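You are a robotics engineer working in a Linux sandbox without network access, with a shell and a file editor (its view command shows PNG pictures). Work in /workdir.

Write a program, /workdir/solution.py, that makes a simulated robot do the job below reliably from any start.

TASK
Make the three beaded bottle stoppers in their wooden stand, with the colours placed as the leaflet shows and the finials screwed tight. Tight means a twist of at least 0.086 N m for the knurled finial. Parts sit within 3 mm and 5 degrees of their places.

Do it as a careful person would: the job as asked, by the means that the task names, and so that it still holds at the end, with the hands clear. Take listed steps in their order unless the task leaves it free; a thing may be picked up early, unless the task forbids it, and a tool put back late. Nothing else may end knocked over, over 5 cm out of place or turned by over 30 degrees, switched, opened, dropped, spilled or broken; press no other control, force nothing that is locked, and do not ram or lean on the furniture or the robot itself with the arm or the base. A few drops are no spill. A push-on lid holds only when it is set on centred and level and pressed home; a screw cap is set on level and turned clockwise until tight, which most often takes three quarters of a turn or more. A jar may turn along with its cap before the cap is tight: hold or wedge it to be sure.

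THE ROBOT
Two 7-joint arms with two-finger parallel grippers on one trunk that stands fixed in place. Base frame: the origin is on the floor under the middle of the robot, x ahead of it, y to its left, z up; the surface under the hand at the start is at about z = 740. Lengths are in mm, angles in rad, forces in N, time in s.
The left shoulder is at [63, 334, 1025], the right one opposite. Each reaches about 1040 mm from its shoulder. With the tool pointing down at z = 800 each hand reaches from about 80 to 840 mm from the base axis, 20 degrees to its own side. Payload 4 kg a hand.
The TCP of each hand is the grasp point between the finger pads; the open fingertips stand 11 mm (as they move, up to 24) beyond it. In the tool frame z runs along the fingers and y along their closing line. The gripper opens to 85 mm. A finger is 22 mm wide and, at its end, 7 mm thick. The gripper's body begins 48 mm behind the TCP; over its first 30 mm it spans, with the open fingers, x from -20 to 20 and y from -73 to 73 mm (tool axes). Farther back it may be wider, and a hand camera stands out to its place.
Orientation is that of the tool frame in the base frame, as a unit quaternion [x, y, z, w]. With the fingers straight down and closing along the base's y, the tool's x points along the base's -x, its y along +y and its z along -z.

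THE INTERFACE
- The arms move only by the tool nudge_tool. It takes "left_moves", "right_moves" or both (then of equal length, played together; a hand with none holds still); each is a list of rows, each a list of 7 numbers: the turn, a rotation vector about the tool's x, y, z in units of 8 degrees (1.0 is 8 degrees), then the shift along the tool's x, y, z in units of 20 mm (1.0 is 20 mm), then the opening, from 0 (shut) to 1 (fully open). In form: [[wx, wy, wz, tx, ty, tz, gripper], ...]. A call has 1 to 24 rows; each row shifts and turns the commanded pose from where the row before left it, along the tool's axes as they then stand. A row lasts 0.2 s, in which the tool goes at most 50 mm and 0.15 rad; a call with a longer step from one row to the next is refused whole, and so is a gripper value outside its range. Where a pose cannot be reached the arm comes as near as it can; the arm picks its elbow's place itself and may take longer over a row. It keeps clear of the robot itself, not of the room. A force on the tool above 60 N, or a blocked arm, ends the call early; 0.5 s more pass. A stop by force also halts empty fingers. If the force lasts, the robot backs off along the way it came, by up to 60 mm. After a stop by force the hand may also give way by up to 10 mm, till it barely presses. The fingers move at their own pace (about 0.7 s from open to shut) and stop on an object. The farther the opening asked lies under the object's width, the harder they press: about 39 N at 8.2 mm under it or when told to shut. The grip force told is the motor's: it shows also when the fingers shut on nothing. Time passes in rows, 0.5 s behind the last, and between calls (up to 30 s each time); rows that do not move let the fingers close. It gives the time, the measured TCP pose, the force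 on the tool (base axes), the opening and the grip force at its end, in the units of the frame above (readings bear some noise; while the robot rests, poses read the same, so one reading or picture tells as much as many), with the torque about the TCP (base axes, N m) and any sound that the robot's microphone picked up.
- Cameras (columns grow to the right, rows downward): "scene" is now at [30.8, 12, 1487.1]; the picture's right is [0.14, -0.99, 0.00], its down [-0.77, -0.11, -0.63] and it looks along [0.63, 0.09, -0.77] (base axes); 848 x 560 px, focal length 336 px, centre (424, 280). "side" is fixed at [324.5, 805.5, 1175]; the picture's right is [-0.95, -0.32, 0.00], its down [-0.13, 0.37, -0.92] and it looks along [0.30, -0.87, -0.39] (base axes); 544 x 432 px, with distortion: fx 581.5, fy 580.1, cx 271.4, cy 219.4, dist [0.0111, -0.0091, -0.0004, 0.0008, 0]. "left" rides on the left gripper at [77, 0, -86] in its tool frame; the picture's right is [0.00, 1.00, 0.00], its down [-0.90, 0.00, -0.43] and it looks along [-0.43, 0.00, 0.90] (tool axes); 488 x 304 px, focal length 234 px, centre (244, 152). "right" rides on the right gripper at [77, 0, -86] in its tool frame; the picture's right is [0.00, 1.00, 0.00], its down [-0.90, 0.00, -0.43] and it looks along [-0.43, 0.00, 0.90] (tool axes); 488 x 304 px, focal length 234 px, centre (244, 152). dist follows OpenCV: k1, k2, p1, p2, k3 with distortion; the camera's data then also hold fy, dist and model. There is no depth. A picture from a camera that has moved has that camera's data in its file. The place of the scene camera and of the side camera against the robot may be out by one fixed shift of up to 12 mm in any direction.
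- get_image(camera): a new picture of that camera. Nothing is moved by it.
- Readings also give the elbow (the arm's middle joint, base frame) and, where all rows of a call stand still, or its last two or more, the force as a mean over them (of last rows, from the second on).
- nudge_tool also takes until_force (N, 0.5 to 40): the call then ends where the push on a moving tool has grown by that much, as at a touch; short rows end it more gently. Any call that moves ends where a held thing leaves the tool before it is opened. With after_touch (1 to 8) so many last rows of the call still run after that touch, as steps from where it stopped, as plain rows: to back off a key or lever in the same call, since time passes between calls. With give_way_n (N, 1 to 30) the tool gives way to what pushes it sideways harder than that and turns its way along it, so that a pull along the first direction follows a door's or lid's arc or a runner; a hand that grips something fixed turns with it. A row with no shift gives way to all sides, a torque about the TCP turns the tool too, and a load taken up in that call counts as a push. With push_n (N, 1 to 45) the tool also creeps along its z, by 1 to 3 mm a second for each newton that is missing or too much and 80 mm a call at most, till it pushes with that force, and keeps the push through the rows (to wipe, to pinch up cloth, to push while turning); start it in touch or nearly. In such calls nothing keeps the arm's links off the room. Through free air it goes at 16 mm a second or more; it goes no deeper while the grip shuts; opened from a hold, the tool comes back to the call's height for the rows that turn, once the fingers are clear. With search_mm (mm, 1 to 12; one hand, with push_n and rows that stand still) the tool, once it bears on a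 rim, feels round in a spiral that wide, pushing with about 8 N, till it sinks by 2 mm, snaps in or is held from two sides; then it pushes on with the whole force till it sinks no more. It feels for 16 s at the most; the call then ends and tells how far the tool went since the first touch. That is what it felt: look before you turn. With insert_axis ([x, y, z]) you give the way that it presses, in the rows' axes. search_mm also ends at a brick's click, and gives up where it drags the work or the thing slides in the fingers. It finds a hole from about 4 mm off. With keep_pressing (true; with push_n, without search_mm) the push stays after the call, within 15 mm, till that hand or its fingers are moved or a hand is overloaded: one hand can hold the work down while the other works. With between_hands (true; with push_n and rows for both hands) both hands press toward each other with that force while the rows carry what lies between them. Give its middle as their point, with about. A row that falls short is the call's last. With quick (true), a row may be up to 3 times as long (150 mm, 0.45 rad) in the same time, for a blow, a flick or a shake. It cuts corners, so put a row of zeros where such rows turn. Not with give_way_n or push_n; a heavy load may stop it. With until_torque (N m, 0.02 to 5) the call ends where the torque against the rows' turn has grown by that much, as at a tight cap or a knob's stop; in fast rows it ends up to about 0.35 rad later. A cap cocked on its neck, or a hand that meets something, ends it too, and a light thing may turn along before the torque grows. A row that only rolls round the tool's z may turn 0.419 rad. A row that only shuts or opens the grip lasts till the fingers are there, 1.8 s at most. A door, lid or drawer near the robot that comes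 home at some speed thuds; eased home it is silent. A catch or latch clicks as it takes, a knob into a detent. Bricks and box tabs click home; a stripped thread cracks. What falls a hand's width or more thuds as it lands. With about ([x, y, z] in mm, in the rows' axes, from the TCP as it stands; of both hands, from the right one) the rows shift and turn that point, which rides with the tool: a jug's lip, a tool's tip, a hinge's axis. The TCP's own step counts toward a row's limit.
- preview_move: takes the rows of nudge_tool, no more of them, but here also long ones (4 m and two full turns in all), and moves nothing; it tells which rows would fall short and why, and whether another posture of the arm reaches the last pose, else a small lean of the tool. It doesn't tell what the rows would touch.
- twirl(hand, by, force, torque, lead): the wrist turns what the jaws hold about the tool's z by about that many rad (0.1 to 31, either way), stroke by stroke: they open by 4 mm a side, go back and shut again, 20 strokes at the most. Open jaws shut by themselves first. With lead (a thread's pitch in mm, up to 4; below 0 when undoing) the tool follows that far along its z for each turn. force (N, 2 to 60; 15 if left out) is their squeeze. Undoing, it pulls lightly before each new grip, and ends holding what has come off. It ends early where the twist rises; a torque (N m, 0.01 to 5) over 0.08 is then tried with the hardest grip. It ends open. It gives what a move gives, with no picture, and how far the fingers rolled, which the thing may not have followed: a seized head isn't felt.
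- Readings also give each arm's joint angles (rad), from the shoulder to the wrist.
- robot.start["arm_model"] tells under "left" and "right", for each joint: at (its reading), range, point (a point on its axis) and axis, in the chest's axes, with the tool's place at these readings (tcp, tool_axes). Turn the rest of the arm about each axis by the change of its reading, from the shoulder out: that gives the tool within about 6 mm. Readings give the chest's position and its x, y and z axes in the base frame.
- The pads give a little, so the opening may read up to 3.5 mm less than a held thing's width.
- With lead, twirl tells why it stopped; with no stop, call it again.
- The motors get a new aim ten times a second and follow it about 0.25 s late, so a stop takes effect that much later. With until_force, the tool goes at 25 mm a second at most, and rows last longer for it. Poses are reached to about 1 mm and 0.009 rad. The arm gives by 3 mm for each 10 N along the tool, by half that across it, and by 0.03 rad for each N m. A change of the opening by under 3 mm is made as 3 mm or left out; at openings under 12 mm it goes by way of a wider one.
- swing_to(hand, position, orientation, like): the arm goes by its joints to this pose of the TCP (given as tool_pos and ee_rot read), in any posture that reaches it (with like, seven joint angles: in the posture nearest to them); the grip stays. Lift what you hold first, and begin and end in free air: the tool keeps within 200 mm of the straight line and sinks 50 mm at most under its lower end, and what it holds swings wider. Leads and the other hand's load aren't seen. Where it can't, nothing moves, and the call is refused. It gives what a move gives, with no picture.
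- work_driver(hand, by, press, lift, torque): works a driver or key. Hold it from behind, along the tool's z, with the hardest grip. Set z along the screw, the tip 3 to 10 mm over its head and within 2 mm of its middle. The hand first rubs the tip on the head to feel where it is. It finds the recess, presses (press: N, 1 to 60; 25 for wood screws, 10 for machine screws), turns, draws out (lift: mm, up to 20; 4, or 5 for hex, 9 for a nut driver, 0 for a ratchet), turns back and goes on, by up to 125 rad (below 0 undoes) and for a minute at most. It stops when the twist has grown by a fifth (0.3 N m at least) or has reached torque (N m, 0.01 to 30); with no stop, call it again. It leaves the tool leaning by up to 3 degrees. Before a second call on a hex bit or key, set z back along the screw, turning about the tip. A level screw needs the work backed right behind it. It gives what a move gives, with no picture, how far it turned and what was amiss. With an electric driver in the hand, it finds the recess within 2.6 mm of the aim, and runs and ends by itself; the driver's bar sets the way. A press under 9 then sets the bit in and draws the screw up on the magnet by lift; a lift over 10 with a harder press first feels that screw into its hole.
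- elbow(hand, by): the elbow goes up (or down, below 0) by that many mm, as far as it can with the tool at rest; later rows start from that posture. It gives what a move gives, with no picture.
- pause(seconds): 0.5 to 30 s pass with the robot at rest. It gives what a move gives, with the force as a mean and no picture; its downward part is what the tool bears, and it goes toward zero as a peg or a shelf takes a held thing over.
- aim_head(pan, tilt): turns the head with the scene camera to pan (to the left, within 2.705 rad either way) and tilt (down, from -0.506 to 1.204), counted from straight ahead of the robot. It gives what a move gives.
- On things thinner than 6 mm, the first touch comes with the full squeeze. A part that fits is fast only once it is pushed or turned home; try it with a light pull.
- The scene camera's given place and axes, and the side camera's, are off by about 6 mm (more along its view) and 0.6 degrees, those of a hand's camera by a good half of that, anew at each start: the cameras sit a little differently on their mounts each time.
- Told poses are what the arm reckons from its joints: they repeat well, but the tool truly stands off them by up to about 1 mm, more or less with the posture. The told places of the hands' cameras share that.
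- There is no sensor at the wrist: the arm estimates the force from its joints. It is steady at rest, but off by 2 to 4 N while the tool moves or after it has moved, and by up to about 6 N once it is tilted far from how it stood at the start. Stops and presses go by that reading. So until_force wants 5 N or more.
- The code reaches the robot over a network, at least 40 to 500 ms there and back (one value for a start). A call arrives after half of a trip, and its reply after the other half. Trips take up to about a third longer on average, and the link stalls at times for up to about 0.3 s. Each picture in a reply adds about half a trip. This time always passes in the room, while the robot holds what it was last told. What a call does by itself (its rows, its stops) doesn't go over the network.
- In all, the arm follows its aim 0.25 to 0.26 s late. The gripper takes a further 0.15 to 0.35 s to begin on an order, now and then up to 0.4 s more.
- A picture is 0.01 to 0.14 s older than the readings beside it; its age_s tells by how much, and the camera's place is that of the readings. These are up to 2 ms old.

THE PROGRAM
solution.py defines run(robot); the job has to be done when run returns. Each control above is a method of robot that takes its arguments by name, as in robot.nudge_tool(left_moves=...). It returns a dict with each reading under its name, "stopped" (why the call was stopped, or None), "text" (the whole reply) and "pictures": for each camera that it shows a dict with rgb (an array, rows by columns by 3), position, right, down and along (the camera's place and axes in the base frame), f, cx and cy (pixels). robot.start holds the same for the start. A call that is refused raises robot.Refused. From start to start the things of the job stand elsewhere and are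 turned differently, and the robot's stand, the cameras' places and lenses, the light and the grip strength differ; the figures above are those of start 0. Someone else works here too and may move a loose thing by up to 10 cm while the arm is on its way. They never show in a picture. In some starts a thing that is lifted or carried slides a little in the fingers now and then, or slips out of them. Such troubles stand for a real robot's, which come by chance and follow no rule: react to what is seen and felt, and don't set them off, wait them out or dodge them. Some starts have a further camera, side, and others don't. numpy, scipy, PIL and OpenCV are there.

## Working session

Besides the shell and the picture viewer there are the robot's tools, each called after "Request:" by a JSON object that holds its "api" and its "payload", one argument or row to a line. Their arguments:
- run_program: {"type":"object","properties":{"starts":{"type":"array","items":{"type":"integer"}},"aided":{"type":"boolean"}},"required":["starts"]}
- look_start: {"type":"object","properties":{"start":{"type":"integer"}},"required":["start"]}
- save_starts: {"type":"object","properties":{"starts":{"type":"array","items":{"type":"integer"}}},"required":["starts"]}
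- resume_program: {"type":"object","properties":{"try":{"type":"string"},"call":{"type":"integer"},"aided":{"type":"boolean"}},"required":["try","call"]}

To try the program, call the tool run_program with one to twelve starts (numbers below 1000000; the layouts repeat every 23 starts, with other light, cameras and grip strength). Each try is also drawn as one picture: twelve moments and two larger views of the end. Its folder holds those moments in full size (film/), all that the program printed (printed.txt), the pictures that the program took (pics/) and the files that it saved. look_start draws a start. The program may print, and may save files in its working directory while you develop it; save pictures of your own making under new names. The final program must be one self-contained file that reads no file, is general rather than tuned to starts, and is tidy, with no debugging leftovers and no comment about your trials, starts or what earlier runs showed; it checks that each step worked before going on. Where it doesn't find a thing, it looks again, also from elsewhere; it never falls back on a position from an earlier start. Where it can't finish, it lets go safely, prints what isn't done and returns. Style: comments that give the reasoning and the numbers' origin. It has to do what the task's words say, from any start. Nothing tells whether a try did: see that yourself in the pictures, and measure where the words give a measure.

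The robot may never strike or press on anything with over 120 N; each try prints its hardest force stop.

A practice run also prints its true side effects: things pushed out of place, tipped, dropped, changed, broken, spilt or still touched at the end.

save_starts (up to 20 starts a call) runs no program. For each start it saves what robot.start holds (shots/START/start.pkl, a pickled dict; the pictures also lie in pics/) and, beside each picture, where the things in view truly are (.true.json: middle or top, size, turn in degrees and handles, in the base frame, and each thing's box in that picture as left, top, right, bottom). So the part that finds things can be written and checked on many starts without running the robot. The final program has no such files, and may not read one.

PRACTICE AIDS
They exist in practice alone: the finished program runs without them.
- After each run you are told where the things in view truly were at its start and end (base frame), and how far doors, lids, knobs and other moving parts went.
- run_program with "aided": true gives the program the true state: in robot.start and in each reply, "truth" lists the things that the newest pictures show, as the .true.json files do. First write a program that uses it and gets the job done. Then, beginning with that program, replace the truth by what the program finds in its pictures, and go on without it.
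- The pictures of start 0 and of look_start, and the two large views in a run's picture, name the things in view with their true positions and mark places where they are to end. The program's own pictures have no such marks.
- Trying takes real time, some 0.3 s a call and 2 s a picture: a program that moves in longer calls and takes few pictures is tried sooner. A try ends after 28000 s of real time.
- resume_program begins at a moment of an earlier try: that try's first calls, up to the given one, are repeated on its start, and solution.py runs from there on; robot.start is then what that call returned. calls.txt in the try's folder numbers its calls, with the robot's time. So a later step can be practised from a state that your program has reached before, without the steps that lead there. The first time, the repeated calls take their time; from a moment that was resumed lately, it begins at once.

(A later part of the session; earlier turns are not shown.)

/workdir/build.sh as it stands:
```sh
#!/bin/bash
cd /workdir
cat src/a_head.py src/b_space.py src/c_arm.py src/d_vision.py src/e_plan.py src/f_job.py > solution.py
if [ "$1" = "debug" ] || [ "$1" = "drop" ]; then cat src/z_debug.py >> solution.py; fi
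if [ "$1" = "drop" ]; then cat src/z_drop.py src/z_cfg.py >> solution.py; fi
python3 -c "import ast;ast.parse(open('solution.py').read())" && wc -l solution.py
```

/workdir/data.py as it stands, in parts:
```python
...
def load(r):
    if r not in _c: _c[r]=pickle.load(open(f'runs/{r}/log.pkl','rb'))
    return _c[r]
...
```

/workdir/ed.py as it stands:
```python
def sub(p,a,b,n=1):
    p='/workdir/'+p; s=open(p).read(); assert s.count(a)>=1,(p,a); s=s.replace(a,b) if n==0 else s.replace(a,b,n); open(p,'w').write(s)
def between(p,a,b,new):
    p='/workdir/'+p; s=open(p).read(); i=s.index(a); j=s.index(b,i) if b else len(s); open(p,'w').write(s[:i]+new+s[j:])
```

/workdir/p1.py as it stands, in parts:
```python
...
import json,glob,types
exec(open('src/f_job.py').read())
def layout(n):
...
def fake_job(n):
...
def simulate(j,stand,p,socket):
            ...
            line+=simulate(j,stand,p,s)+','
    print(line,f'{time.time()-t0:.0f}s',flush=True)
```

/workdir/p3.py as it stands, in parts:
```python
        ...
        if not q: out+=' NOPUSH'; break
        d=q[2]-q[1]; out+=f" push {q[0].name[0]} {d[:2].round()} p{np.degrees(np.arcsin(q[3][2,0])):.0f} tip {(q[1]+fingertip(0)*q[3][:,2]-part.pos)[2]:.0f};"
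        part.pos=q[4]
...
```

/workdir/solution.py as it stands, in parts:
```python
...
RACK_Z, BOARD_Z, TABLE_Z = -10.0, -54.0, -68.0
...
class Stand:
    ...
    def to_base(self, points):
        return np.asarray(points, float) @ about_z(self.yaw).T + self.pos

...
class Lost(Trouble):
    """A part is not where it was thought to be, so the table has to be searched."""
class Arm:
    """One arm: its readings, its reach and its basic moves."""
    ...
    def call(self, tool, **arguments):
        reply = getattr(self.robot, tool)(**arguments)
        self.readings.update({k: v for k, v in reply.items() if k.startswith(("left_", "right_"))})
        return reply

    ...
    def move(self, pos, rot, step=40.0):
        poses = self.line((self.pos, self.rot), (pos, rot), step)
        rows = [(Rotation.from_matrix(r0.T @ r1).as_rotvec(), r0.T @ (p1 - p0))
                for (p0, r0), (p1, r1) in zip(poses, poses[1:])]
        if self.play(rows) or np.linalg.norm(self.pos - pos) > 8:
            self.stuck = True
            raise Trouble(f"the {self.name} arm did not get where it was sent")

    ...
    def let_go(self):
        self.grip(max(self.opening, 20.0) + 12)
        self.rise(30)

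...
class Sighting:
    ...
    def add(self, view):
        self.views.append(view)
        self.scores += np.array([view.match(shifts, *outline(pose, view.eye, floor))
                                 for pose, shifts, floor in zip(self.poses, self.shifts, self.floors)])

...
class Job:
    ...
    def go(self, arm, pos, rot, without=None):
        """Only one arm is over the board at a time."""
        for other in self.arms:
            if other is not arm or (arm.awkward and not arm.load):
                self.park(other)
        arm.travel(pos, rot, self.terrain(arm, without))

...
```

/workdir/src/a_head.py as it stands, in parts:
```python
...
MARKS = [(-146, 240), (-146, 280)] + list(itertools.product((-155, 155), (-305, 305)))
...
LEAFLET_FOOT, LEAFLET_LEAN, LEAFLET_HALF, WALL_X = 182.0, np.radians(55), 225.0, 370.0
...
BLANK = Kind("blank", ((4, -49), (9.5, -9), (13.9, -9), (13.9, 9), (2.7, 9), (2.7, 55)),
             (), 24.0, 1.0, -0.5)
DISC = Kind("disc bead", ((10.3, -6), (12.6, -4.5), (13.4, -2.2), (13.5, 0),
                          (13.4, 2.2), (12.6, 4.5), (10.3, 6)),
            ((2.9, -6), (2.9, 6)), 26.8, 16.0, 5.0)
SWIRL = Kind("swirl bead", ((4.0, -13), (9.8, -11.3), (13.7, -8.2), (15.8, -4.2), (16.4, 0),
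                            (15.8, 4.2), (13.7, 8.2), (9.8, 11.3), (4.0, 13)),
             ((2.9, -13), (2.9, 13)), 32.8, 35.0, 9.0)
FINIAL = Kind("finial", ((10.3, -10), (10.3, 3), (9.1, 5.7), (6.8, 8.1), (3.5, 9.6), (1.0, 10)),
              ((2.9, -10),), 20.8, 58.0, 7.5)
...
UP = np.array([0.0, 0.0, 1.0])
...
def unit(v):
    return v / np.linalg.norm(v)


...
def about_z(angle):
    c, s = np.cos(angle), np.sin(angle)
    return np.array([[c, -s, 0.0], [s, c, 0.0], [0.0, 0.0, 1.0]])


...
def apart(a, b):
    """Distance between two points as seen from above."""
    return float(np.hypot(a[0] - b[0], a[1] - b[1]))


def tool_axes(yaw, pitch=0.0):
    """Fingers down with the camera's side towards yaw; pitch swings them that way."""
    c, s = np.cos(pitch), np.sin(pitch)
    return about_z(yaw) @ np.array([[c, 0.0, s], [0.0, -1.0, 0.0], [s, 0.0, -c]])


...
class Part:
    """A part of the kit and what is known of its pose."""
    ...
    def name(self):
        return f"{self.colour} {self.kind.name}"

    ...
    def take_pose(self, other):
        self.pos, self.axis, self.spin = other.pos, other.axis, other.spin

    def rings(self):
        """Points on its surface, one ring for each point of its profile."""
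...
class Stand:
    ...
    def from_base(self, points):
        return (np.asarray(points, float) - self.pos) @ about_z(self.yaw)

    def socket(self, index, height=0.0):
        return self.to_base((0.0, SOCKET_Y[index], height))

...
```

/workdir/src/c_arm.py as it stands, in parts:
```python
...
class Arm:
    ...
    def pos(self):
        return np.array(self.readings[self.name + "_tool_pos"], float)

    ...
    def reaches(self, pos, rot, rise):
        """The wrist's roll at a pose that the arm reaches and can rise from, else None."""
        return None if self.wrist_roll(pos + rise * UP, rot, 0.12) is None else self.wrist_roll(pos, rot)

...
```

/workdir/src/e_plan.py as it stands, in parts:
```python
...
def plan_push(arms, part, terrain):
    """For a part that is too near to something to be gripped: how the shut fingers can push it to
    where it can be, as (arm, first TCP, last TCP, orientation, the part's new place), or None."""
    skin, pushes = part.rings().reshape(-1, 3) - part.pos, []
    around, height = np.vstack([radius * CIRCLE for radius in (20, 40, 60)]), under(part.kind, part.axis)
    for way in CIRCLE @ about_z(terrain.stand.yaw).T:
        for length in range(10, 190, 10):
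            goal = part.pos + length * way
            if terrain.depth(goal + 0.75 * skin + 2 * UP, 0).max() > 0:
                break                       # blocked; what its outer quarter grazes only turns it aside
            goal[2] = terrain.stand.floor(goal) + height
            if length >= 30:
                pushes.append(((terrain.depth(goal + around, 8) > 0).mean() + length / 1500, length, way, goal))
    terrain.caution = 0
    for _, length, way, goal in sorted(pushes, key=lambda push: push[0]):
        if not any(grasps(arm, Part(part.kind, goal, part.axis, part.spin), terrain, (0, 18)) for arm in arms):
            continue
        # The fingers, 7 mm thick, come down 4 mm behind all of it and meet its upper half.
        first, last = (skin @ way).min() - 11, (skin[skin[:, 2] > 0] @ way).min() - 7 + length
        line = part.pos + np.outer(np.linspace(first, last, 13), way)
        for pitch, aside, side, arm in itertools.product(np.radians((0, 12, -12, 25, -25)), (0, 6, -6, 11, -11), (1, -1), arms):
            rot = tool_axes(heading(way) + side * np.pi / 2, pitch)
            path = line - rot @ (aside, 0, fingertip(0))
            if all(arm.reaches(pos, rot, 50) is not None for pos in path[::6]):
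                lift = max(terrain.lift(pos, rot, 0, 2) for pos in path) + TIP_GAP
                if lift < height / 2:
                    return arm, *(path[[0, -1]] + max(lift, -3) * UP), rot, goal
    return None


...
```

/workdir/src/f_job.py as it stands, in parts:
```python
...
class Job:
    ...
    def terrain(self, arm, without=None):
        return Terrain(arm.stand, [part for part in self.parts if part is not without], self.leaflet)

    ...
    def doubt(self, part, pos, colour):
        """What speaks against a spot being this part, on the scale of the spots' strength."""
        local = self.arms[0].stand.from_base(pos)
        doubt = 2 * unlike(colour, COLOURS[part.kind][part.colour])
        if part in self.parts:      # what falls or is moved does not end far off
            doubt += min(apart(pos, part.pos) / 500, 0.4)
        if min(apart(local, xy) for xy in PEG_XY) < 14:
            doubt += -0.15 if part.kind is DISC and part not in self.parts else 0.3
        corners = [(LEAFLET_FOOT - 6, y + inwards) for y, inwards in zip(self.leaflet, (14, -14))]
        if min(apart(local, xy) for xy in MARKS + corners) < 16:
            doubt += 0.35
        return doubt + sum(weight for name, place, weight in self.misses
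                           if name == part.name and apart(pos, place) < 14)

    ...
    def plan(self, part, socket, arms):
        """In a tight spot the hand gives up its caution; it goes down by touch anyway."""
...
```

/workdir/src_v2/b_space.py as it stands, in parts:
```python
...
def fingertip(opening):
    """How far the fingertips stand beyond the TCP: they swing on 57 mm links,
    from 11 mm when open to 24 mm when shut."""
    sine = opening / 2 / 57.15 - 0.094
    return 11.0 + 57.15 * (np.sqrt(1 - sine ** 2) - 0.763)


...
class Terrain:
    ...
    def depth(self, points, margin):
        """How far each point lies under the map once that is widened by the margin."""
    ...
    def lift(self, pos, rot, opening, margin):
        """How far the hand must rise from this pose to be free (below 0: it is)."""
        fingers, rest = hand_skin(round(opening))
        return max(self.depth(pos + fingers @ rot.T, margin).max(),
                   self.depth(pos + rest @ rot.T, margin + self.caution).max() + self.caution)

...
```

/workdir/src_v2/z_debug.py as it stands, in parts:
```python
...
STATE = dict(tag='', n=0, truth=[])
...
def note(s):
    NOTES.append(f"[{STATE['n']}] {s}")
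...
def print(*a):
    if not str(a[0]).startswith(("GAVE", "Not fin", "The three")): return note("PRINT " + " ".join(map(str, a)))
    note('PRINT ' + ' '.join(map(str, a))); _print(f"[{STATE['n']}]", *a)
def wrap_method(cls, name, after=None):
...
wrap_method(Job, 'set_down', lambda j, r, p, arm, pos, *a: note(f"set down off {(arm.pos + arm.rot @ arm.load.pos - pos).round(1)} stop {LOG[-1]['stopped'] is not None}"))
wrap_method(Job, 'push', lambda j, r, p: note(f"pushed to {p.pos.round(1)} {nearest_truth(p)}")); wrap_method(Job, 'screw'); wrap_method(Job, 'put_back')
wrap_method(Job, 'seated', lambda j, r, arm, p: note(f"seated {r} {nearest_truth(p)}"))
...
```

```bash
cd /workdir && python3 - <<'E'
from ed import *
sub('src/f_job.py','''        corners = [(LEAFLET_FOOT - 6, y + inwards) for y, inwards in zip(self.leaflet, (14, -14))]
        if min(apart(local, xy) for xy in MARKS + corners) < 16:
''','''        on_leaflet = local[0] > LEAFLET_FOOT - 10 and self.leaflet[0] < local[1] < self.leaflet[1]
        if on_leaflet or min(apart(local, xy) for xy in MARKS) < 16:
''')
E
python3 y15.py | cut -c1-90
cat > p4.py <<'E'
from p1 import *
def case(n,kind,colour,pos,ax,sock):
    j,stand=fake_job(n); order=[BLANK,DISC,SWIRL,FINIAL]
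    for k in order:
        ps=sorted([p for p in j.parts if p.kind is k],key=lambda p:{'white':0,'yellow':1,'purple':2,'blue':0,'green':1,'orange':2}.get(p.colour,-p.pos[1]-.01*p.pos[0]))
        for s,p in enumerate(ps):
            if order.index(k)<order.index(kind) or (k is kind and s<sock): p.take_pose(Part(k,stand.socket(s,k.seat))); p.home=True
            elif k is kind and s==sock: part=p
    part.pos,part.axis=np.array(pos,float),unit(np.array(ax,float)); t0=time.time(); out=''
    T=j.terrain(j.arms[0],part)
    for k in range(3):
        if j.plan(part,sock,j.arms): break
        q=plan_push(j.arms,part,T)
        if not q: out+=' NOPUSH'; break
        d=q[2]-q[1]; out+=f" push {q[0].name[0]} {d[:2].round()} p{np.degrees(np.arcsin(q[3][2,0])):.0f} tip {(q[1]+fingertip(0)*q[3][:,2]-part.pos)[2]:.0f};"
        part.pos=q[4]
    print(n,colour,stand.from_base(pos).round(),out+simulate(j,stand,part,sock),f'{time.time()-t0:.0f}s')
case(1,SWIRL,'blue',(837,-62.75,762.7),(-.19,.33,.92),0)
case(1,SWIRL,'blue',(837,-62.75,762.7),(-.33,-.19,.92),0)
case(1,SWIRL,'blue',(837,-62.75,762.7),(0,0,1),0)
case(16,SWIRL,'orange',(786.25,-26.25,761),(-.7,-.07,.71),2)
case(16,SWIRL,'orange',(786.25,-26.25,761),(0,1,0),2)
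case(21,DISC,'yellow',(783.8,-167,753),(.99,.16,0),1)
case(21,DISC,'yellow',(785,-165,753),(.92,0,.38),1)
case(21,DISC,'yellow',(787,-191,753),(.99,.16,0),1)
case(19,DISC,'white',(586.9,105.6,759.5),(0,0,1),0)
case(22,FINIAL,'',(638,-157,764),about_z(np.radians(221))[:,0],2)
E
python3 p4.py
```

```text
016_start0 0.59[-148.  282.] 0.92[28. 98.] 0.47[-26.  96.]
016_start13 0.36[-254. -262.] 0.85[ 84. 146.] 0.30[-254. -192.]
017_start1 0.84[-148.  278.] 0.78[28. 96.] 0.55[-146.  240.]
017_start2 0.85[ 186. -212.] 0.81[26. 96.] 0.54[-148.  282.]
017_start3 0.76[ 180. -208.] 0.88[26. 96.] 0.40[-148.  282.]
017_start4 0.57[-148.  280.] 0.32[ 28. -94.] 0.05[-26.  96.]
017_start5 0.81[-148.  278.] 0.74[-34.   0.] 0.35[-148.  278.]
017_start7 0.80[ 180. -186.] 0.77[-34.  68.] 0.39[-148.  276.]
017_start8 0.81[178. 208.] 0.69[  22. -100.] 0.13[  22. -100.]
017_start10
017_start18 0.82[ 178. -208.] 0.91[ 26. -90.] 0.59[-148.  282.]
017_start20 0.58[  -2. -100.] 0.67[  -2. -100.] 0.23[  -2. -100.]
019_start6 0.80[ 176. -210.] 0.76[  4. -98.] 0.55[-148.  282.]
019_start9 0.44[-260.  -56.] 0.82[26. 96.] 0.36[-260.  -56.]
019_start11 0.63[ 192. -580.] 0.87[-34.  40.] 0.12[ 192. -580.]
019_start12 0.88[176. 210.] 0.81[  8. -84.] 0.54[-148.  278.]
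019_start14 0.75[ 176. -210.] 0.84[ 82. 148.] 0.36[-148.  276.]
019_start15 0.69[-148.  284.] 0.83[ 28. -96.] 0.55[-148.  284.]
019_start19 0.46[-264.  136.] 0.87[ 84. 144.] 0.32[-264.  270.]
019_start21 0.79[178. 206.] 0.93[ 28. -92.] 0.20[-148.  280.]
020_start1 0.87[ 184. -258.] 0.78[26. 96.] 0.53[-148.  278.]
020_start9 0.47[-260.  -56.] 0.82[26. 96.] 0.38[-260.  -56.]
020_start11 0.89[ 186. -216.] 0.88[-34.  42.] 0.40[-148.  278.]
020_start12 0.86[176. 210.] 0.82[ 26. -90.] 0.50[-148.  280.]
020_start16 0.48[-266.  100.] 0.87[26. 98.] 0.09[-266.  280.]
020_start19 0.43[-260.  268.] 0.83[ 84. 144.] 0.30[-260.  268.]
020_start21 0.80[178. 208.] 0.90[ 26. -90.] 0.19[-148.  278.]
020_start22 0.80[176. 210.] 0.91[  8. -84.] 0.52[-148.  278.]
1 blue [174.  -3. -45.]  r26/9x-2>26^0 r-35>-13^0 r10^0 1s
1 blue [174.  -3. -45.]  r26/9x-2>26^0 l-35>-13^-0 l0^0 1s
1 blue [174.  -3. -45.]  r26/9^0 0s
16 orange [173. -16. -47.]  r35/9>-10^0 r0^0 1s
16 orange [173. -16. -47.]  r18/9>18^0 r-35>55^2 r0^0 1s
21 yellow [ 171. -157.  -55.]  r26/9x-6>26^0 r-35>55^8 r0^0 1s
21 yellow [ 172. -155.  -55.]  push r [   0. -144.] p12 tip 5; r10/9x-5>10^0 r-35>33^6 r0^0 1s
21 yellow [ 174. -181.  -55.]  push r [   0. -184.] p25 tip 10; r10>10^0 r-35>55^8 r0^0 1s
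19 white [-26. 116. -48.]  NOPUSH NONE 7s
22  [  25. -147.  -44.]  r10/9x-5>10^0 l-35x2>55^3 l0^0 1s
```

```bash
cd /workdir && sed -i 's/(0, 6, -6, 11, -11)/(0, 6, -6, 13, -13)/' src/e_plan.py && python3 p4.py | tail -4; python3 p1.py $(seq 0 22) | cut -c1-210
```

```text
21 yellow [ 172. -155.  -55.]  push r [   0. -144.] p12 tip 5; r10/9x-5>10^0 r-35>33^6 r0^0 1s
21 yellow [ 174. -181.  -55.]  push r [   0. -114.] p12 tip -0; r10/9x-5>10^0 r-35>55^8 r0^0 1s
19 white [-26. 116. -48.]  NOPUSH NONE 7s
22  [  25. -147.  -44.]  r10/9x-5>10^0 l-35x2>55^3 l0^0 1s
0 (12) [613.  90.] || l0^0, l0^0, l0^0, || l0^0, l0^0, l0^0, || l0^0, l0^0, l0^0, || l0^0, r0^0, r0/9x5^0, 3s
1 (12) [663. -60.] || l10^1, r10^1, r0^0, || l0^0, l10/14^2, l18/14^3, || r10^0, r0^0, r18^0, || l0^0, r0^0, r-35>55^2 r0^0, 3s
2 (12) [663. -60.] || l10^1, r10^1, r0^0, || l0^0, l10/14^2, l18/14^3, || r18^0, r-35>55^0 r-35>55^2 r0^0, r0^0, || l0^0, r0^0, r-35x2>55^4 r0^0, 3s
3 (12) [613.  90.] || l0^0, l0^0, l0^0, || l0^0, l0^0, l0^0, || l0^0, l0^0, r10^0, || l0^0, r0^0, r26>26^0 r-35x2>55^3 r0^0, 2s
4 (12) [663.  40.] || l0^0, l0^0, l10^1, || l0^0, l0^0, l10/14^2, || l0/14^0, l0^0, r0^0, || r0>0^0 l0^0, r0>0^0 l0^0, r18>18^0 r-35x2>55^3 r0^0, 3s
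5 (12) [613.  40.] || l0^0, l0^0, l0^0, || l0^0, l0^0, l0^0, || l0/14^0, r0^0, l0^0, || l0/9^0, r0^0, r0^0, 2s
6 (12) [613. 140.] || l0^0, l0^0, l0^0, || l0^0, l0^0, l0^0, || l18^0, l0^0, r0/14^0, || l0^0, r0>0^0 l0^0, r0^0, 3s
7 (12) [613.  90.] || l0^0, l0^0, l0^0, || l0^0, l0^0, l0^0, || l10^0, l0^0, l-10^0, || l0/9x5^0, r0>0^0 l0^0, r10>10^0 r-35x2>55^3 r0^0, 3s
8 (12) [663.  90.] || l0^0, l0^0, l0^0, || l0^0, l0^0, l0^0, || r18^0, r-35/9>55^0 r10^0, r10^0, || l0^0, r0/9x5>0^0 l0^0, r-35x2>55^4 l0^0, 3s
9 (12) [613. -60.] || l0^0, l0^0, r0^0, || l0^0, l0^0, l10/14^2, || r10^0, r0^0, r0^0, || r0^0, r0^0, r0^0, 2s
10 (12) [663. -10.] || l10^1, l0^0, l10^1, || l0^0, l0^0, l10/14^2, || r26/9^0, r10^0, l10/14^0, || r0>0^0 l0^0, r10>10^-0 r0^0, r-35x2>55^3 r-35x2>55^3 r0^0, 3s
11 (12) [613.  90.] || l0^0, l0^0, l0^0, || l0^0, l0^0, l0^0, || l10^0, l10^0, l0^0, || r0>0^0 l0^0, l0^0, r0^0, 3s
12 (12) [663.  90.] || l0^0, l0^0, l0^0, || l0^0, l0^0, l0^0, || l18^0, l0^0, r10^0, || l0^0, r0>0^0 l0^0, r0>0^0 l0^0, 3s
13 (12) [613. -10.] || l0^0, l0^0, l0^0, || l0^0, l0^0, l0^0, || r0^0, r0^0, l10^0, || r0^0, r0^0, r0^0, 2s
14 (12) [663.  90.] || l0^0, l0^0, l0^0, || l0^0, l0^0, l0^0, || l10^0, l0^0, l10^0, || l0^0, r0>0^0 l0^0, r0>0^0 l0^0, 3s
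15 (12) [613.  90.] || l0^0, l0^0, l0^0, || l0^0, l0^0, l0^0, || r10^0, l0^0, r10^0, || l0^0, r0/9x5^0, r0^0, 2s
16 (12) [613. -10.] || l0^0, l0^0, l0^0, || l0^0, l0^0, l0^0, || r10^0, r0^0, r0^0, || l0^0, r0^0, r0^0, 3s
17 (12) [613.  90.] || l0^0, l0^0, l0^0, || l0^0, l0^0, l0^0, || r10^0, l0^0, l0^0, || l0^0, r0>0^0 l0^0, r0^0, 3s
18 (12) [663.  40.] || l0^0, l0^0, l10^1, || l0^0, l0^0, l10/14^2, || r18^0, r10^0, l10^0, || l0^0, r0>0^0 l0^0, r10>10^0 r-35x2>55^3 r0^0, 3s
19 (12) [613. -10.] || l0^0, l0^0, l0^0, || l0^0, l0^0, l0^0, || l10^0, r0^0, r0^0, || l0^0, r0^0, r0^0, 3s
20 (12) [613. -60.] || l0^0, l0^0, r0^0, || l0^0, l0^0, l10/14^2, || r-10^0, r0^0, r0^0, || r0^0, r0^0, r-35x2>55^4 r0^0, 3s
21 (12) [613. -10.] || l0^0, l0^0, l0^0, || l0^0, l0^0, l0^0, || l0^0, l0^0, r0^0, || r0^0, r0^0, r0^0, 3s
22 (12) [613. -10.] || l0^0, l0^0, l0^0, || l0^0, l0^0, l0^0, || r0^0, l0^0, l10^0, || r0^0, r0^0, r0^0, 3s
```

```bash
cd /workdir && cat > p5.py <<'E'
from p1 import *
j,stand=fake_job(19)
for s,p in enumerate([p for p in j.parts if p.kind is BLANK]): p.take_pose(Part(BLANK,stand.socket(s,1)))
part=[p for p in j.parts if p.colour=='white'][0]; part.pos=np.array((586.9,105.6,759.5)); T=j.terrain(j.arms[0],part); T.caution=0
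skin=part.rings().reshape(-1,3)-part.pos; way=np.array([-1.,0,0])
print([T.depth(part.pos+l*way+0.75*skin+2*UP,0).max().round(1) for l in range(10,190,10)])
print([(p.name,stand.from_base(p.pos).round()) for p in j.parts if abs(stand.from_base(p.pos)[1]-115)<60])
for aside in (6,9,11,13,15):
  for side in (1,-1):
    rot=tool_axes(np.pi+side*np.pi/2); line=part.pos+np.outer(np.linspace(-24.5,40,13),way)+(0,aside,0); path=line-rot@(0,0,fingertip(0))
    print(aside,side,[a.reaches(path[0],rot,50) for a in j.arms],np.round([T.lift(p,rot,0,2) for p in path],1))
E
python3 p5.py
```

```text
[np.float64(-3.0), np.float64(-3.0), np.float64(-3.0), np.float64(-3.0), np.float64(17.1), np.float64(23.0), np.float64(23.0), np.float64(23.0), np.float64(21.3), np.float64(-3.0), np.float64(-3.0), np.float64(-3.0), np.float64(-3.0), np.float64(-3.0), np.float64(-17.0), np.float64(-17.0), np.float64(-17.0), np.float64(-17.0)]
[('steel blank', array([ 0., 68.,  1.])), ('white disc bead', array([-26., 116., -48.])), ('green swirl bead', array([-99., 126., -41.]))]
6 1 [np.float64(1.1856430270433753), np.float64(2.251385284136771)] [ 8.5  8.5  8.5  8.5  8.5  8.5  8.5  8.5  8.5  8.5 -5.5 -5.5  5.7]
6 -1 [np.float64(-1.955949626546418), np.float64(-0.8902073694530225)] [ 8.5  8.5  8.5  8.5  8.5  8.5  8.5  8.5  8.5  8.5 -5.5 -5.5  5.7]
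9 1 [np.float64(1.1903211957767599), np.float64(2.25465882285002)] [ 5.5  5.5  5.5  5.5 -1.5 -1.5 -1.5 -1.5 -1.5 -1.5 -1.5 -1.5  5.7]
9 -1 [np.float64(-1.9512714578130335), np.float64(-0.886933830739773)] [ 5.5  5.5  5.5  5.5  0.2  0.2 -1.5 -1.5 -1.5 -1.5 -1.5 -1.5  5.7]
11 1 [np.float64(1.1934497439467568), np.float64(2.2568315244514805)] [ 5.5  5.5  5.5  5.5  4.2 -1.5 -1.5 -1.5 -1.5 -1.5 -1.5 -1.5  5.7]
11 -1 [np.float64(-1.9481429096430365), np.float64(-0.884761129138313)] [ 5.5  5.5  5.5  5.5  0.2  0.2 -1.5 -1.5 -1.5 -1.5 -1.5 -1.5  5.7]
13 1 [np.float64(1.1965860699693764), np.float64(2.258996523975303)] [ 4.2  4.2  4.2  4.2  4.2 -1.5 -1.5 -1.5 -1.5 -1.5 -1.5 -1.5  1.7]
13 -1 [np.float64(-1.9450065836204167), np.float64(-0.8825961296144902)] [ 0.2  0.2  0.2  0.2  0.2  0.2 -1.5 -1.5 -1.5 -1.5 -1.5 -1.5  1.7]
15 1 [np.float64(1.1997301409546437), np.float64(2.261153842116021)] [ 4.2  4.2  4.2  4.2 -1.5 -1.5 -1.5 -1.5 -1.5 -1.5 -1.5 -1.5  5.7]
15 -1 [np.float64(-1.9418625126351496), np.float64(-0.8804388114737722)] [ 0.2  0.2  0.2  0.2  0.2  0.2 -1.5 -1.5 -1.5 -1.5 -1.5 -1.5  5.7]
```

```bash
cd /workdir && cat > src/z_groove.py <<'E'


# ================= test: parts are let go over the groove (not part of the final program)
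G = dict(done=set(), rng=None, crooked=False)
_carry = Job.carry
def carry(self, part, move):
    arm = move.arm
    if part.kind is not BLANK and id(part) not in G['done'] and G['rng'].random() < (0.75 if part.kind is SWIRL else 0.4):
        G['done'].add(id(part))
        for _ in range(60):
            p = arm.stand.to_base((G['rng'].uniform(160, 176), G['rng'].uniform(-170, 170), TABLE_Z + 48))
            rot = tool_axes(G['rng'].uniform(-.4, .4), G['rng'].uniform(.3, .7)); pos = p - rot @ arm.load.pos
            if arm.reaches(pos, rot, 50) is not None and self.terrain(arm, part).lift(pos, rot, arm.opening + 12, 2) < 0:
                self.go(arm, pos, rot, part); arm.let_go(); arm.call("pause", seconds=2); arm.call("get_image", camera=arm.name)
                key = part.kind.name.split()[0]
                note(f"DROPPED {key} at {p.round()}: " + '; '.join(f"{t['centre']} t{t['tilt']} y{t['yaw']}" for t in STATE['truth'] if key in t['name']))
                part.pos = p
                raise Lost('slipped')
    G['done'].add(id(part))
    return _carry(self, part, move)
Job.carry = carry
_twirl = Arm.twirl
def twirl(self, turns, torque):
    if not G['crooked']:
        G['crooked'] = True
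        return _twirl(self, 1.5, torque)[0], True
    return _twirl(self, turns, torque)
Arm.twirl = twirl
_run2 = run
def run(robot):
    G['rng'] = np.random.default_rng(int(robot.start['pictures']['scene']['rgb'].sum()))
    _fit = Job.fit
    def fit(self, part, socket):
        try: _fit(self, part, socket)
        except Trouble as t: print('GAVE UP', t); raise
    Job.fit = fit
    global ATTEMPTS
    ATTEMPTS = 9
    _run2(robot)
E
python3 - <<'E'
from ed import *
sub('src/z_debug.py',"wrap_method(Job, 'screw');","wrap_method(Job, 'screw', lambda j, r, *a: note(f'screw {r}'));")
E
./build.sh debug && cat src/z_groove.py >> solution.py && python3 -m pyflakes solution.py 2>/dev/null | head
```

```text
1493 solution.py
```

Request:
{"api": "run_program", "payload": {
  "starts": [1,16,21,10,5,8],
  "aided": true
}}

```text
start 1: the program ran to its end; ended at 2121 s after 916 calls; force stops 0; side effects: none; picture: runs/021_start1/film.png
truly, at the start (base frame, mm): stopper blank middle [753.0, 105.0, 810.0], turned -90.0 degrees; white disc bead middle [613.0, 180.0, 766.0], turned -90.0 degrees; blue swirl bead middle [753.0, -127.0, 767.0], turned 82.0 degrees; stopper blank middle [683.0, 105.0, 810.0], turned -90.0 degrees; yellow disc bead middle [753.0, 180.0, 766.0], turned -90.0 degrees; green swirl bead middle [572.0, -49.0, 767.0], turned 127.0 degrees; stopper blank middle [613.0, 105.0, 810.0], turned -90.0 degrees; purple disc bead middle [683.0, 180.0, 766.0], turned -90.0 degrees; orange swirl bead middle [777.0, -13.0, 767.0], turned -154.0 degrees; knurled finial middle [649.0, -422.0, 751.0], turned 9.0 degrees; knurled finial middle [740.0, -345.0, 764.0], turned 172.0 degrees; knurled finial middle [546.0, -154.0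, 764.0], turned -121.0 degrees; stopper stand middle [663.0, -60.0, 781.0], turned -90.0 degrees; stopper board middle [663.0, -60.0, 769.0], turned -90.0 degrees
truly, at the end (base frame, mm): stopper blank middle [663.0, 9.0, 812.0], turned -89.0 degrees; white disc bead middle [663.0, 9.0, 824.0], turned -103.0 degrees; blue swirl bead middle [663.0, 9.0, 843.0], turned 139.0 degrees; stopper blank middle [663.0, -59.0, 812.0], turned -90.0 degrees; yellow disc bead middle [663.0, -59.0, 824.0], turned -107.0 degrees; green swirl bead middle [663.0, -59.0, 843.0], turned 172.0 degrees; stopper blank middle [663.0, -128.0, 812.0], turned -90.0 degrees; purple disc bead middle [664.0, -127.0, 824.0], turned -107.0 degrees; orange swirl bead middle [663.0, -128.0, 843.0], turned 146.0 degrees; knurled finial middle [649.0, -422.0, 751.0], turned 9.0 degrees; knurled finial middle [834.0, -101.0, 753.0], turned 166.0 degrees; knurled finial middle [663.0, 9.0, 866.0], turned 7.0 degrees
[915] GAVE UP the steel finial could not be fitted
[916] Not finished: the steel finial could not be fitted; not fitted: steel finial, steel finial

start 16: the program ran to its end; ended at 1619 s after 576 calls; force stops 0; side effects: none; picture: runs/021_start16/film.png
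truly, at the start (base frame, mm): stopper blank middle [703.0, 155.0, 810.0], turned -90.0 degrees; white disc bead middle [563.0, 230.0, 766.0], turned -90.0 degrees; blue swirl bead middle [724.0, -166.0, 767.0], turned 120.0 degrees; stopper blank middle [633.0, 155.0, 810.0], turned -90.0 degrees; yellow disc bead middle [703.0, 230.0, 766.0], turned -90.0 degrees; green swirl bead middle [549.0, -200.0, 767.0], turned -176.0 degrees; stopper blank middle [563.0, 155.0, 810.0], turned -90.0 degrees; purple disc bead middle [633.0, 230.0, 766.0], turned -90.0 degrees; orange swirl bead middle [704.0, -72.0, 767.0], turned 15.0 degrees; knurled finial middle [687.0, -293.0, 764.0], turned 88.0 degrees; knurled finial middle [761.0, -259.0, 764.0], turned -125.0 degrees; knurled finial middle [496.0, -154.0, 764.0], turned 91.0 degrees; stopper stand middle [613.0, -10.0, 781.0], turned -90.0 degrees; stopper board middle [613.0, -10.0, 769.0], turned -90.0 degrees
truly, at the end (base frame, mm): stopper blank middle [613.0, 58.0, 812.0], turned -92.0 degrees; white disc bead middle [614.0, 58.0, 824.0], turned -106.0 degrees; blue swirl bead middle [614.0, 58.0, 843.0], turned 159.0 degrees; stopper blank middle [613.0, -10.0, 812.0], turned -88.0 degrees; yellow disc bead middle [614.0, -10.0, 824.0], turned -105.0 degrees; green swirl bead middle [614.0, -10.0, 843.0], turned 131.0 degrees; stopper blank middle [613.0, -78.0, 812.0], turned -91.0 degrees; purple disc bead middle [614.0, -77.0, 824.0], turned -107.0 degrees; orange swirl bead middle [614.0, -77.0, 843.0], turned -26.0 degrees; knurled finial middle [613.0, -78.0, 866.0], turned 95.0 degrees; knurled finial middle [613.0, -10.0, 866.0], turned -122.0 degrees; knurled finial middle [613.0, 58.0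, 866.0], turned -178.0 degrees
[576] The three stoppers are built and tight.

start 21: the program ran to its end; ended at 1070 s after 488 calls; force stops 0; side effects: none; picture: runs/021_start21/film.png
truly, at the start (base frame, mm): stopper blank middle [703.0, 155.0, 810.0], turned -90.0 degrees; white disc bead middle [563.0, 230.0, 766.0], turned -90.0 degrees; blue swirl bead middle [706.0, 87.0, 767.0], turned -136.0 degrees; stopper blank middle [633.0, 155.0, 810.0], turned -90.0 degrees; yellow disc bead middle [703.0, 230.0, 766.0], turned -90.0 degrees; green swirl bead middle [529.0, -131.0, 767.0], turned 14.0 degrees; stopper blank middle [563.0, 155.0, 810.0], turned -90.0 degrees; purple disc bead middle [633.0, 230.0, 766.0], turned -90.0 degrees; orange swirl bead middle [611.0, -227.0, 767.0], turned 98.0 degrees; knurled finial middle [765.0, -309.0, 764.0], turned 44.0 degrees; knurled finial middle [601.0, -285.0, 764.0], turned -4.0 degrees; knurled finial middle [464.0, -140.0, 764.0], turned 150.0 degrees; stopper stand middle [613.0, -10.0, 781.0], turned -90.0 degrees; stopper board middle [613.0, -10.0, 769.0], turned -90.0 degrees
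truly, at the end (base frame, mm): stopper blank middle [613.0, 58.0, 812.0], turned -90.0 degrees; white disc bead middle [613.0, 58.0, 824.0], turned -105.0 degrees; blue swirl bead middle [706.0, 87.0, 767.0], turned -137.0 degrees; stopper blank middle [613.0, -9.0, 812.0], turned -90.0 degrees; yellow disc bead middle [786.0, 28.0, 753.0], turned -91.0 degrees; green swirl bead middle [529.0, -131.0, 767.0], turned 14.0 degrees; stopper blank middle [613.0, -78.0, 812.0], turned -90.0 degrees; purple disc bead middle [633.0, 230.0, 766.0], turned -90.0 degrees; orange swirl bead middle [611.0, -227.0, 767.0], turned 98.0 degrees; knurled finial middle [765.0, -309.0, 764.0], turned 44.0 degrees; knurled finial middle [601.0, -285.0, 764.0], turned -4.0 degrees; knurled finial middle [464.0, -140.0, 764.0], turned 150.0 degrees
[485] GAVE UP the yellow disc bead could not be fitted
[488] Not finished: the yellow disc bead could not be fitted; not fitted: yellow disc bead, purple disc bead, blue swirl bead, green swirl bead, orange swirl bead, steel finial, steel finial, steel finial

start 10: the program ran to its end; ended at 2714 s after 1437 calls; force stops 0; side effects: none; picture: runs/021_start10/film.png
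truly, at the start (base frame, mm): stopper blank middle [753.0, 155.0, 810.0], turned -90.0 degrees; white disc bead middle [613.0, 230.0, 766.0], turned -90.0 degrees; blue swirl bead middle [738.0, -109.0, 767.0], turned -13.0 degrees; stopper blank middle [683.0, 155.0, 810.0], turned -90.0 degrees; yellow disc bead middle [753.0, 230.0, 766.0], turned -90.0 degrees; green swirl bead middle [567.0, -17.0, 767.0], turned -86.0 degrees; stopper blank middle [613.0, 155.0, 810.0], turned -90.0 degrees; purple disc bead middle [683.0, 230.0, 766.0], turned -90.0 degrees; orange swirl bead middle [775.0, 105.0, 767.0], turned 84.0 degrees; knurled finial middle [783.0, -240.0, 764.0], turned -37.0 degrees; knurled finial middle [756.0, -358.0, 750.0], turned -145.0 degrees; knurled finial middle [561.0, -206.0, 764.0], turned 112.0 degrees; stopper stand middle [663.0, -10.0, 781.0], turned -90.0 degrees; stopper board middle [663.0, -10.0, 769.0], turned -90.0 degrees
truly, at the end (base frame, mm): stopper blank middle [663.0, 58.0, 812.0], turned -90.0 degrees; white disc bead middle [663.0, 58.0, 824.0], turned -63.0 degrees; blue swirl bead middle [663.0, 57.0, 843.0], turned -19.0 degrees; stopper blank middle [663.0, -10.0, 812.0], turned -89.0 degrees; yellow disc bead middle [663.0, -10.0, 824.0], turned -65.0 degrees; green swirl bead middle [663.0, -11.0, 843.0], turned -107.0 degrees; stopper blank middle [664.0, -78.0, 812.0], turned -89.0 degrees; purple disc bead middle [664.0, -78.0, 824.0], turned -106.0 degrees; orange swirl bead middle [664.0, -78.0, 843.0], turned -169.0 degrees; knurled finial middle [836.0, -147.0, 751.0], turned -90.0 degrees; knurled finial middle [756.0, -358.0, 750.0], turned -145.0 degrees; knurled finial middle [663.0, 58.0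, 866.0], turned -127.0 degrees
[1436] GAVE UP the steel finial could not be fitted
[1437] Not finished: the steel finial could not be fitted; not fitted: steel finial, steel finial

start 5: the program ran to its end; ended at 1974 s after 655 calls; force stops 0; side effects: none; picture: runs/021_start5/film.png
truly, at the start (base frame, mm): stopper blank middle [703.0, 205.0, 810.0], turned -90.0 degrees; white disc bead middle [563.0, 280.0, 766.0], turned -90.0 degrees; blue swirl bead middle [688.0, 146.0, 767.0], turned -161.0 degrees; stopper blank middle [633.0, 205.0, 810.0], turned -90.0 degrees; yellow disc bead middle [703.0, 280.0, 766.0], turned -90.0 degrees; green swirl bead middle [488.0, -244.0, 767.0], turned -90.0 degrees; stopper blank middle [563.0, 205.0, 810.0], turned -90.0 degrees; purple disc bead middle [633.0, 280.0, 766.0], turned -90.0 degrees; orange swirl bead middle [741.0, 117.0, 767.0], turned -97.0 degrees; knurled finial middle [680.0, -189.0, 764.0], turned 15.0 degrees; knurled finial middle [753.0, -218.0, 764.0], turned -121.0 degrees; knurled finial middle [540.0, 31.0, 764.0], turned 71.0 degrees; stopper stand middle [613.0, 40.0, 781.0], turned -90.0 degrees; stopper board middle [613.0, 40.0, 769.0], turned -90.0 degrees
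truly, at the end (base frame, mm): stopper blank middle [613.0, 108.0, 812.0], turned -88.0 degrees; white disc bead middle [612.0, 108.0, 824.0], turned -90.0 degrees; blue swirl bead middle [613.0, 108.0, 843.0], turned 169.0 degrees; stopper blank middle [613.0, 40.0, 812.0], turned -91.0 degrees; yellow disc bead middle [613.0, 40.0, 824.0], turned -173.0 degrees; green swirl bead middle [613.0, 40.0, 843.0], turned -106.0 degrees; stopper blank middle [613.0, -28.0, 812.0], turned -88.0 degrees; purple disc bead middle [612.0, -28.0, 824.0], turned -103.0 degrees; orange swirl bead middle [613.0, -28.0, 843.0], turned -55.0 degrees; knurled finial middle [613.0, 40.0, 866.0], turned 22.0 degrees; knurled finial middle [613.0, -28.0, 866.0], turned -110.0 degrees; knurled finial middle [613.0, 108.0, 866.0], turned -156.0 degrees
[655] The three stoppers are built and tight.

start 8: the program ran to its end; ended at 1652 s after 483 calls; force stops 0; side effects: none; picture: runs/021_start8/film.png
truly, at the start (base frame, mm): stopper blank middle [753.0, 255.0, 810.0], turned -90.0 degrees; white disc bead middle [613.0, 330.0, 766.0], turned -90.0 degrees; blue swirl bead middle [703.0, -55.0, 767.0], turned 77.0 degrees; stopper blank middle [683.0, 255.0, 810.0], turned -90.0 degrees; yellow disc bead middle [753.0, 330.0, 766.0], turned -90.0 degrees; green swirl bead middle [567.0, -236.0, 753.0], turned 169.0 degrees; stopper blank middle [613.0, 255.0, 810.0], turned -90.0 degrees; purple disc bead middle [683.0, 330.0, 766.0], turned -90.0 degrees; orange swirl bead middle [744.0, -113.0, 767.0], turned -23.0 degrees; knurled finial middle [656.0, -266.0, 750.0], turned 0.0 degrees; knurled finial middle [772.0, -232.0, 750.0], turned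 43.0 degrees; knurled finial middle [519.0, -19.0, 764.0], turned -178.0 degrees; stopper stand middle [663.0, 90.0, 781.0], turned -90.0 degrees
truly, at the end (base frame, mm): stopper blank middle [663.0, 159.0, 812.0], turned -91.0 degrees; white disc bead middle [663.0, 159.0, 824.0], turned -104.0 degrees; blue swirl bead middle [663.0, 159.0, 843.0], turned 45.0 degrees; stopper blank middle [663.0, 91.0, 812.0], turned -91.0 degrees; yellow disc bead middle [663.0, 91.0, 824.0], turned -105.0 degrees; green swirl bead middle [664.0, 91.0, 843.0], turned -70.0 degrees; stopper blank middle [663.0, 23.0, 812.0], turned -88.0 degrees; purple disc bead middle [664.0, 23.0, 824.0], turned -116.0 degrees; orange swirl bead middle [664.0, 22.0, 843.0], turned -22.0 degrees; knurled finial middle [663.0, 23.0, 866.0], turned 41.0 degrees; knurled finial middle [663.0, 91.0, 866.0], turned 4.0 degrees; knurled finial middle [663.0, 159.0, 866.0], turned -87.0 degrees
[483] The three stoppers are built and tight.
```

```bash
cd /workdir; for s in 16 5 8; do echo "== $s"; grep -E "DROPPED|PRINT|pushed|screw|'by': -" runs/021_start$s/notes.txt | cut -c1-210; done
```

```text
== 16
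[226] DROPPED swirl at [ 788. -109.  787.]: [787.0, -111.0, 763.0] t34 y94.0; [549.0, -200.0, 767.0] t0 y-176.0; [704.0, -72.0, 767.0] t0 y15.0
[226] PRINT slipped
[318] DROPPED swirl at [783. -69. 787.]: [613.0, 59.0, 843.0] t0 y161.0; [786.0, -72.0, 763.0] t11 y141.0; [704.0, -72.0, 767.0] t0 y15.0
[318] PRINT slipped
[411] DROPPED swirl at [775. -87. 787.]: [613.0, 59.0, 843.0] t0 y161.0; [614.0, -10.0, 843.0] t0 y130.0; [786.0, -85.0, 762.0] t11 y3.0
[411] PRINT slipped
[498]   twirl {'hand': 'left', 'by': -10.995796326794897, 'force': 15, 'torque': 0.34, 'lead': -0.8} -> it has come off its thread and is still held pos [612.6  58.3 892.9] rolled -10.996 open 20.8
[507] screw True
[544] screw True
[573] screw True
[576] PRINT The three stoppers are built and tight.
== 5
[177] DROPPED disc at [784. -90. 787.]: [613.0, 106.0, 824.0] t0 y-91.0; [787.0, -89.0, 752.0] t44 y-85.0; [633.0, 280.0, 766.0] t0 y-90.0
[177] PRINT slipped
[295] DROPPED swirl at [775. -45. 787.]: [786.0, -43.0, 762.0] t22 y138.0; [488.0, -244.0, 767.0] t0 y-90.0; [741.0, 117.0, 767.0] t0 y-97.0
[295] PRINT slipped
[383] DROPPED swirl at [785. -45. 788.]: [613.0, 108.0, 843.0] t0 y167.0; [787.0, -46.0, 762.0] t13 y-87.0; [741.0, 117.0, 767.0] t0 y-97.0
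[383] PRINT slipped
[473] DROPPED swirl at [776. 206. 787.]: [613.0, 108.0, 843.0] t0 y167.0; [613.0, 40.0, 843.0] t0 y-105.0; [787.0, 208.0, 761.0] t19 y-62.0
[473] PRINT slipped
[582]   twirl {'hand': 'left', 'by': -10.995796326794897, 'force': 15, 'torque': 0.34, 'lead': -0.8} -> it has come off its thread and is still held pos [612.4 108.  893.7] rolled -9.599 open 20.5
[590] screw True
[624] screw True
[652] screw True
[655] PRINT The three stoppers are built and tight.
== 8
[232] DROPPED swirl at [829. -56. 788.]: [833.0, -56.0, 766.0] t5 y-3.0; [567.0, -236.0, 753.0] t0 y169.0; [744.0, -113.0, 767.0] t0 y-23.0
[232] PRINT slipped
[360]   twirl {'hand': 'left', 'by': -10.995796326794897, 'force': 15, 'torque': 0.34, 'lead': -0.8} -> it has come off its thread and is still held pos [662.7 158.7 893.3] rolled -10.996 open 20.8
[368] screw True
[421] screw True
[480] screw True
[483] PRINT The three stoppers are built and tight.
```

```bash
cd /workdir && for s in 21 1 10; do echo "== $s"; grep -E "DROPPED|PRINT|pushed|screw|no move|inspect . *(left|right)" runs/021_start$s/notes.txt | cut -c1-150 | tail -26; done; grep -v like runs/021_start21/notes.txt | sed -n '/DROPPED/,$p' | cut -c1-140 | head -24
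```

```text
== 21
[171] DROPPED disc at [774.  26. 787.]: [613.0, 58.0, 824.0] t0 y-105.0; [786.0, 28.0, 753.0] t122 y-91.0; [633.0, 230.0, 766.0] t0 y-90.0
[171] PRINT slipped
[196] no move
[196] PRINT the yellow disc bead can neither be gripped nor pushed
[235] no move
[235] PRINT the yellow disc bead can neither be gripped nor pushed
[276] no move
[276] PRINT the yellow disc bead can neither be gripped nor pushed
[316] no move
[316] PRINT the yellow disc bead can neither be gripped nor pushed
[366] PRINT the fingers met something on their way to the yellow disc bead
[405] no move
[405] PRINT the yellow disc bead can neither be gripped nor pushed
[445] no move
[445] PRINT the yellow disc bead can neither be gripped nor pushed
[485] no move
[485] PRINT the yellow disc bead can neither be gripped nor pushed
[485] PRINT GAVE UP the yellow disc bead could not be fitted
[488] PRINT Not finished: the yellow disc bead could not be fitted; not fitted: yellow disc bead, purple disc bead, blue swirl bead, green swirl bead,
== 1
[248] PRINT the blue swirl bead is not at [ 752. -128.  766.]
[348] DROPPED swirl at [ 836. -111.  788.]: [664.0, 8.0, 843.0] t0 y136.0; [663.0, -59.0, 843.0] t0 y172.0; [836.0, -113.0, 763.0] t24 y180.0
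[348] PRINT slipped
[447] DROPPED finial at [834.  67. 787.]: [649.0, -422.0, 751.0] t90 y9.0; [740.0, -345.0, 764.0] t0 y172.0; [835.0, 69.0, 750.0] t0 y-75.0
[447] PRINT slipped
[479] no move
[486] pushed to [834.  248.1 749.1] err [-20.   18.1  -0.9] tilt 0
[544] screw True
[566] DROPPED finial at [ 825. -102.  788.]: [649.0, -422.0, 751.0] t90 y9.0; [834.0, -101.0, 753.0] t19 y166.0; [663.0, 9.0, 866.0] t0 y7.0
[566] PRINT slipped
[599] no move
[599] PRINT the steel finial can neither be gripped nor pushed
[646] no move
[646] PRINT the steel finial can neither be gripped nor pushed
[693] no move
[693] PRINT the steel finial can neither be gripped nor pushed
[738] no move
[738] PRINT the steel finial can neither be gripped nor pushed
[784] no move
[784] PRINT the steel finial can neither be gripped nor pushed
[830] no move
[830] PRINT the steel finial can neither be gripped nor pushed
[875] PRINT the steel finial is not at [252.  46. 749.]
[915] PRINT the steel finial is not at [252. -44. 749.]
[915] PRINT GAVE UP the steel finial could not be fitted
[916] PRINT Not finished: the steel finial could not be fitted; not fitted: steel finial, steel finial
== 10
[731] DROPPED swirl at [832.   6. 788.]: [835.0, 4.0, 764.0] t1 y11.0; [567.0, -17.0, 767.0] t0 y-86.0; [775.0, 105.0, 767.0] t0 y84.0
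[731] PRINT slipped
[824] DROPPED swirl at [839.  57. 788.]: [664.0, 58.0, 843.0] t0 y-19.0; [836.0, 57.0, 764.0] t32 y-98.0; [775.0, 105.0, 767.0] t0 y84.0
[824] PRINT slipped
[931] DROPPED swirl at [824.  72. 787.]: [664.0, 58.0, 843.0] t0 y-19.0; [663.0, -11.0, 843.0] t0 y-107.0; [836.0, 100.0, 763.0] t133 y143.0
[931] PRINT slipped
[1062] screw True
[1087] DROPPED finial at [ 837. -107.  788.]: [833.0, -107.0, 751.0] t88 y-82.0; [756.0, -358.0, 750.0] t180 y-145.0; [663.0, 58.0, 866.0] t0 y-127.0
[1087] PRINT slipped
[1122] no move
[1128] PRINT the steel finial did not let itself be pushed all the way
[1172] no move
[1172] PRINT the steel finial can neither be gripped nor pushed
[1216] no move
[1216] PRINT the steel finial can neither be gripped nor pushed
[1260] no move
[1260] PRINT the steel finial can neither be gripped nor pushed
[1304] no move
[1304] PRINT the steel finial can neither be gripped nor pushed
[1348] no move
[1348] PRINT the steel finial can neither be gripped nor pushed
[1393] no move
[1393] PRINT the steel finial can neither be gripped nor pushed
[1436] PRINT the steel finial is not at [252. -20. 749.]
[1436] PRINT GAVE UP the steel finial could not be fitted
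[1437] PRINT Not finished: the steel finial could not be fitted; not fitted: steel finial, steel finial
[171] DROPPED disc at [774.  26. 787.]: [613.0, 58.0, 824.0] t0 y-105.0; [786.0, 28.0, 753.0] t122 y-91.0; [633.0, 230.0, 766.0] t0 y-90.0
[171] PRINT slipped
[188] survey yellow disc bead [783.  20.]; purple disc bead [631. 230.]; blue swirl bead [705.  88.]; green swirl bead [ 525. -128.]; orange
[196] inspect left yellow disc bead [785.2  29.3 752.9] ax [1. 0. 0.] err [-0.8  1.3 -0.1] tilt 122
[196] no move
[196] PRINT the yellow disc bead can neither be gripped nor pushed
[226] survey yellow disc bead [783.  40.]; purple disc bead [631. 230.]; blue swirl bead [705.  88.]; green swirl bead [ 525. -128.]; orange
[235] inspect left yellow disc bead [785.   29.1 752.9] ax [1.   0.05 0.  ] err [-1.   1.1 -0.1] tilt 122
[235] no move
[235] PRINT the yellow disc bead can neither be gripped nor pushed
[267] survey yellow disc bead [783.  20.]; purple disc bead [631. 230.]; blue swirl bead [705.  88.]; green swirl bead [ 525. -128.]; orange
[276] inspect left yellow disc bead [785.   29.6 752.9] ax [1. 0. 0.] err [-1.   1.6 -0.1] tilt 122
[276] no move
[276] PRINT the yellow disc bead can neither be gripped nor pushed
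[307] survey yellow disc bead [783.  38.]; purple disc bead [631. 230.]; blue swirl bead [705.  88.]; green swirl bead [ 525. -128.]; orange
[316] inspect left yellow disc bead [786.2  29.6 752.9] ax [ 1.   -0.05  0.  ] err [ 0.2  1.6 -0.1] tilt 122
[316] no move
[316] PRINT the yellow disc bead can neither be gripped nor pushed
[349] survey yellow disc bead [783.  20.]; purple disc bead [631. 230.]; blue swirl bead [705.  88.]; green swirl bead [ 525. -128.]; orange
[357] inspect left yellow disc bead [784.7  28.8 752.9] ax [1. 0. 0.] err [-1.3  0.8 -0.1] tilt 122
[357] move left fits False pitch 34->34 spread 9 hold [-6.6  0.  19.9] to [370.8 -10.  773.1]
[366] PRINT the fingers met something on their way to the yellow disc bead
[396] survey yellow disc bead [783.  38.]; purple disc bead [631. 230.]; blue swirl bead [705.  88.]; green swirl bead [ 525. -128.]; orange
[405] inspect left yellow disc bead [785.   28.8 752.9] ax [0.99 0.1  0.  ] err [-1.   0.8 -0.1] tilt 122
```

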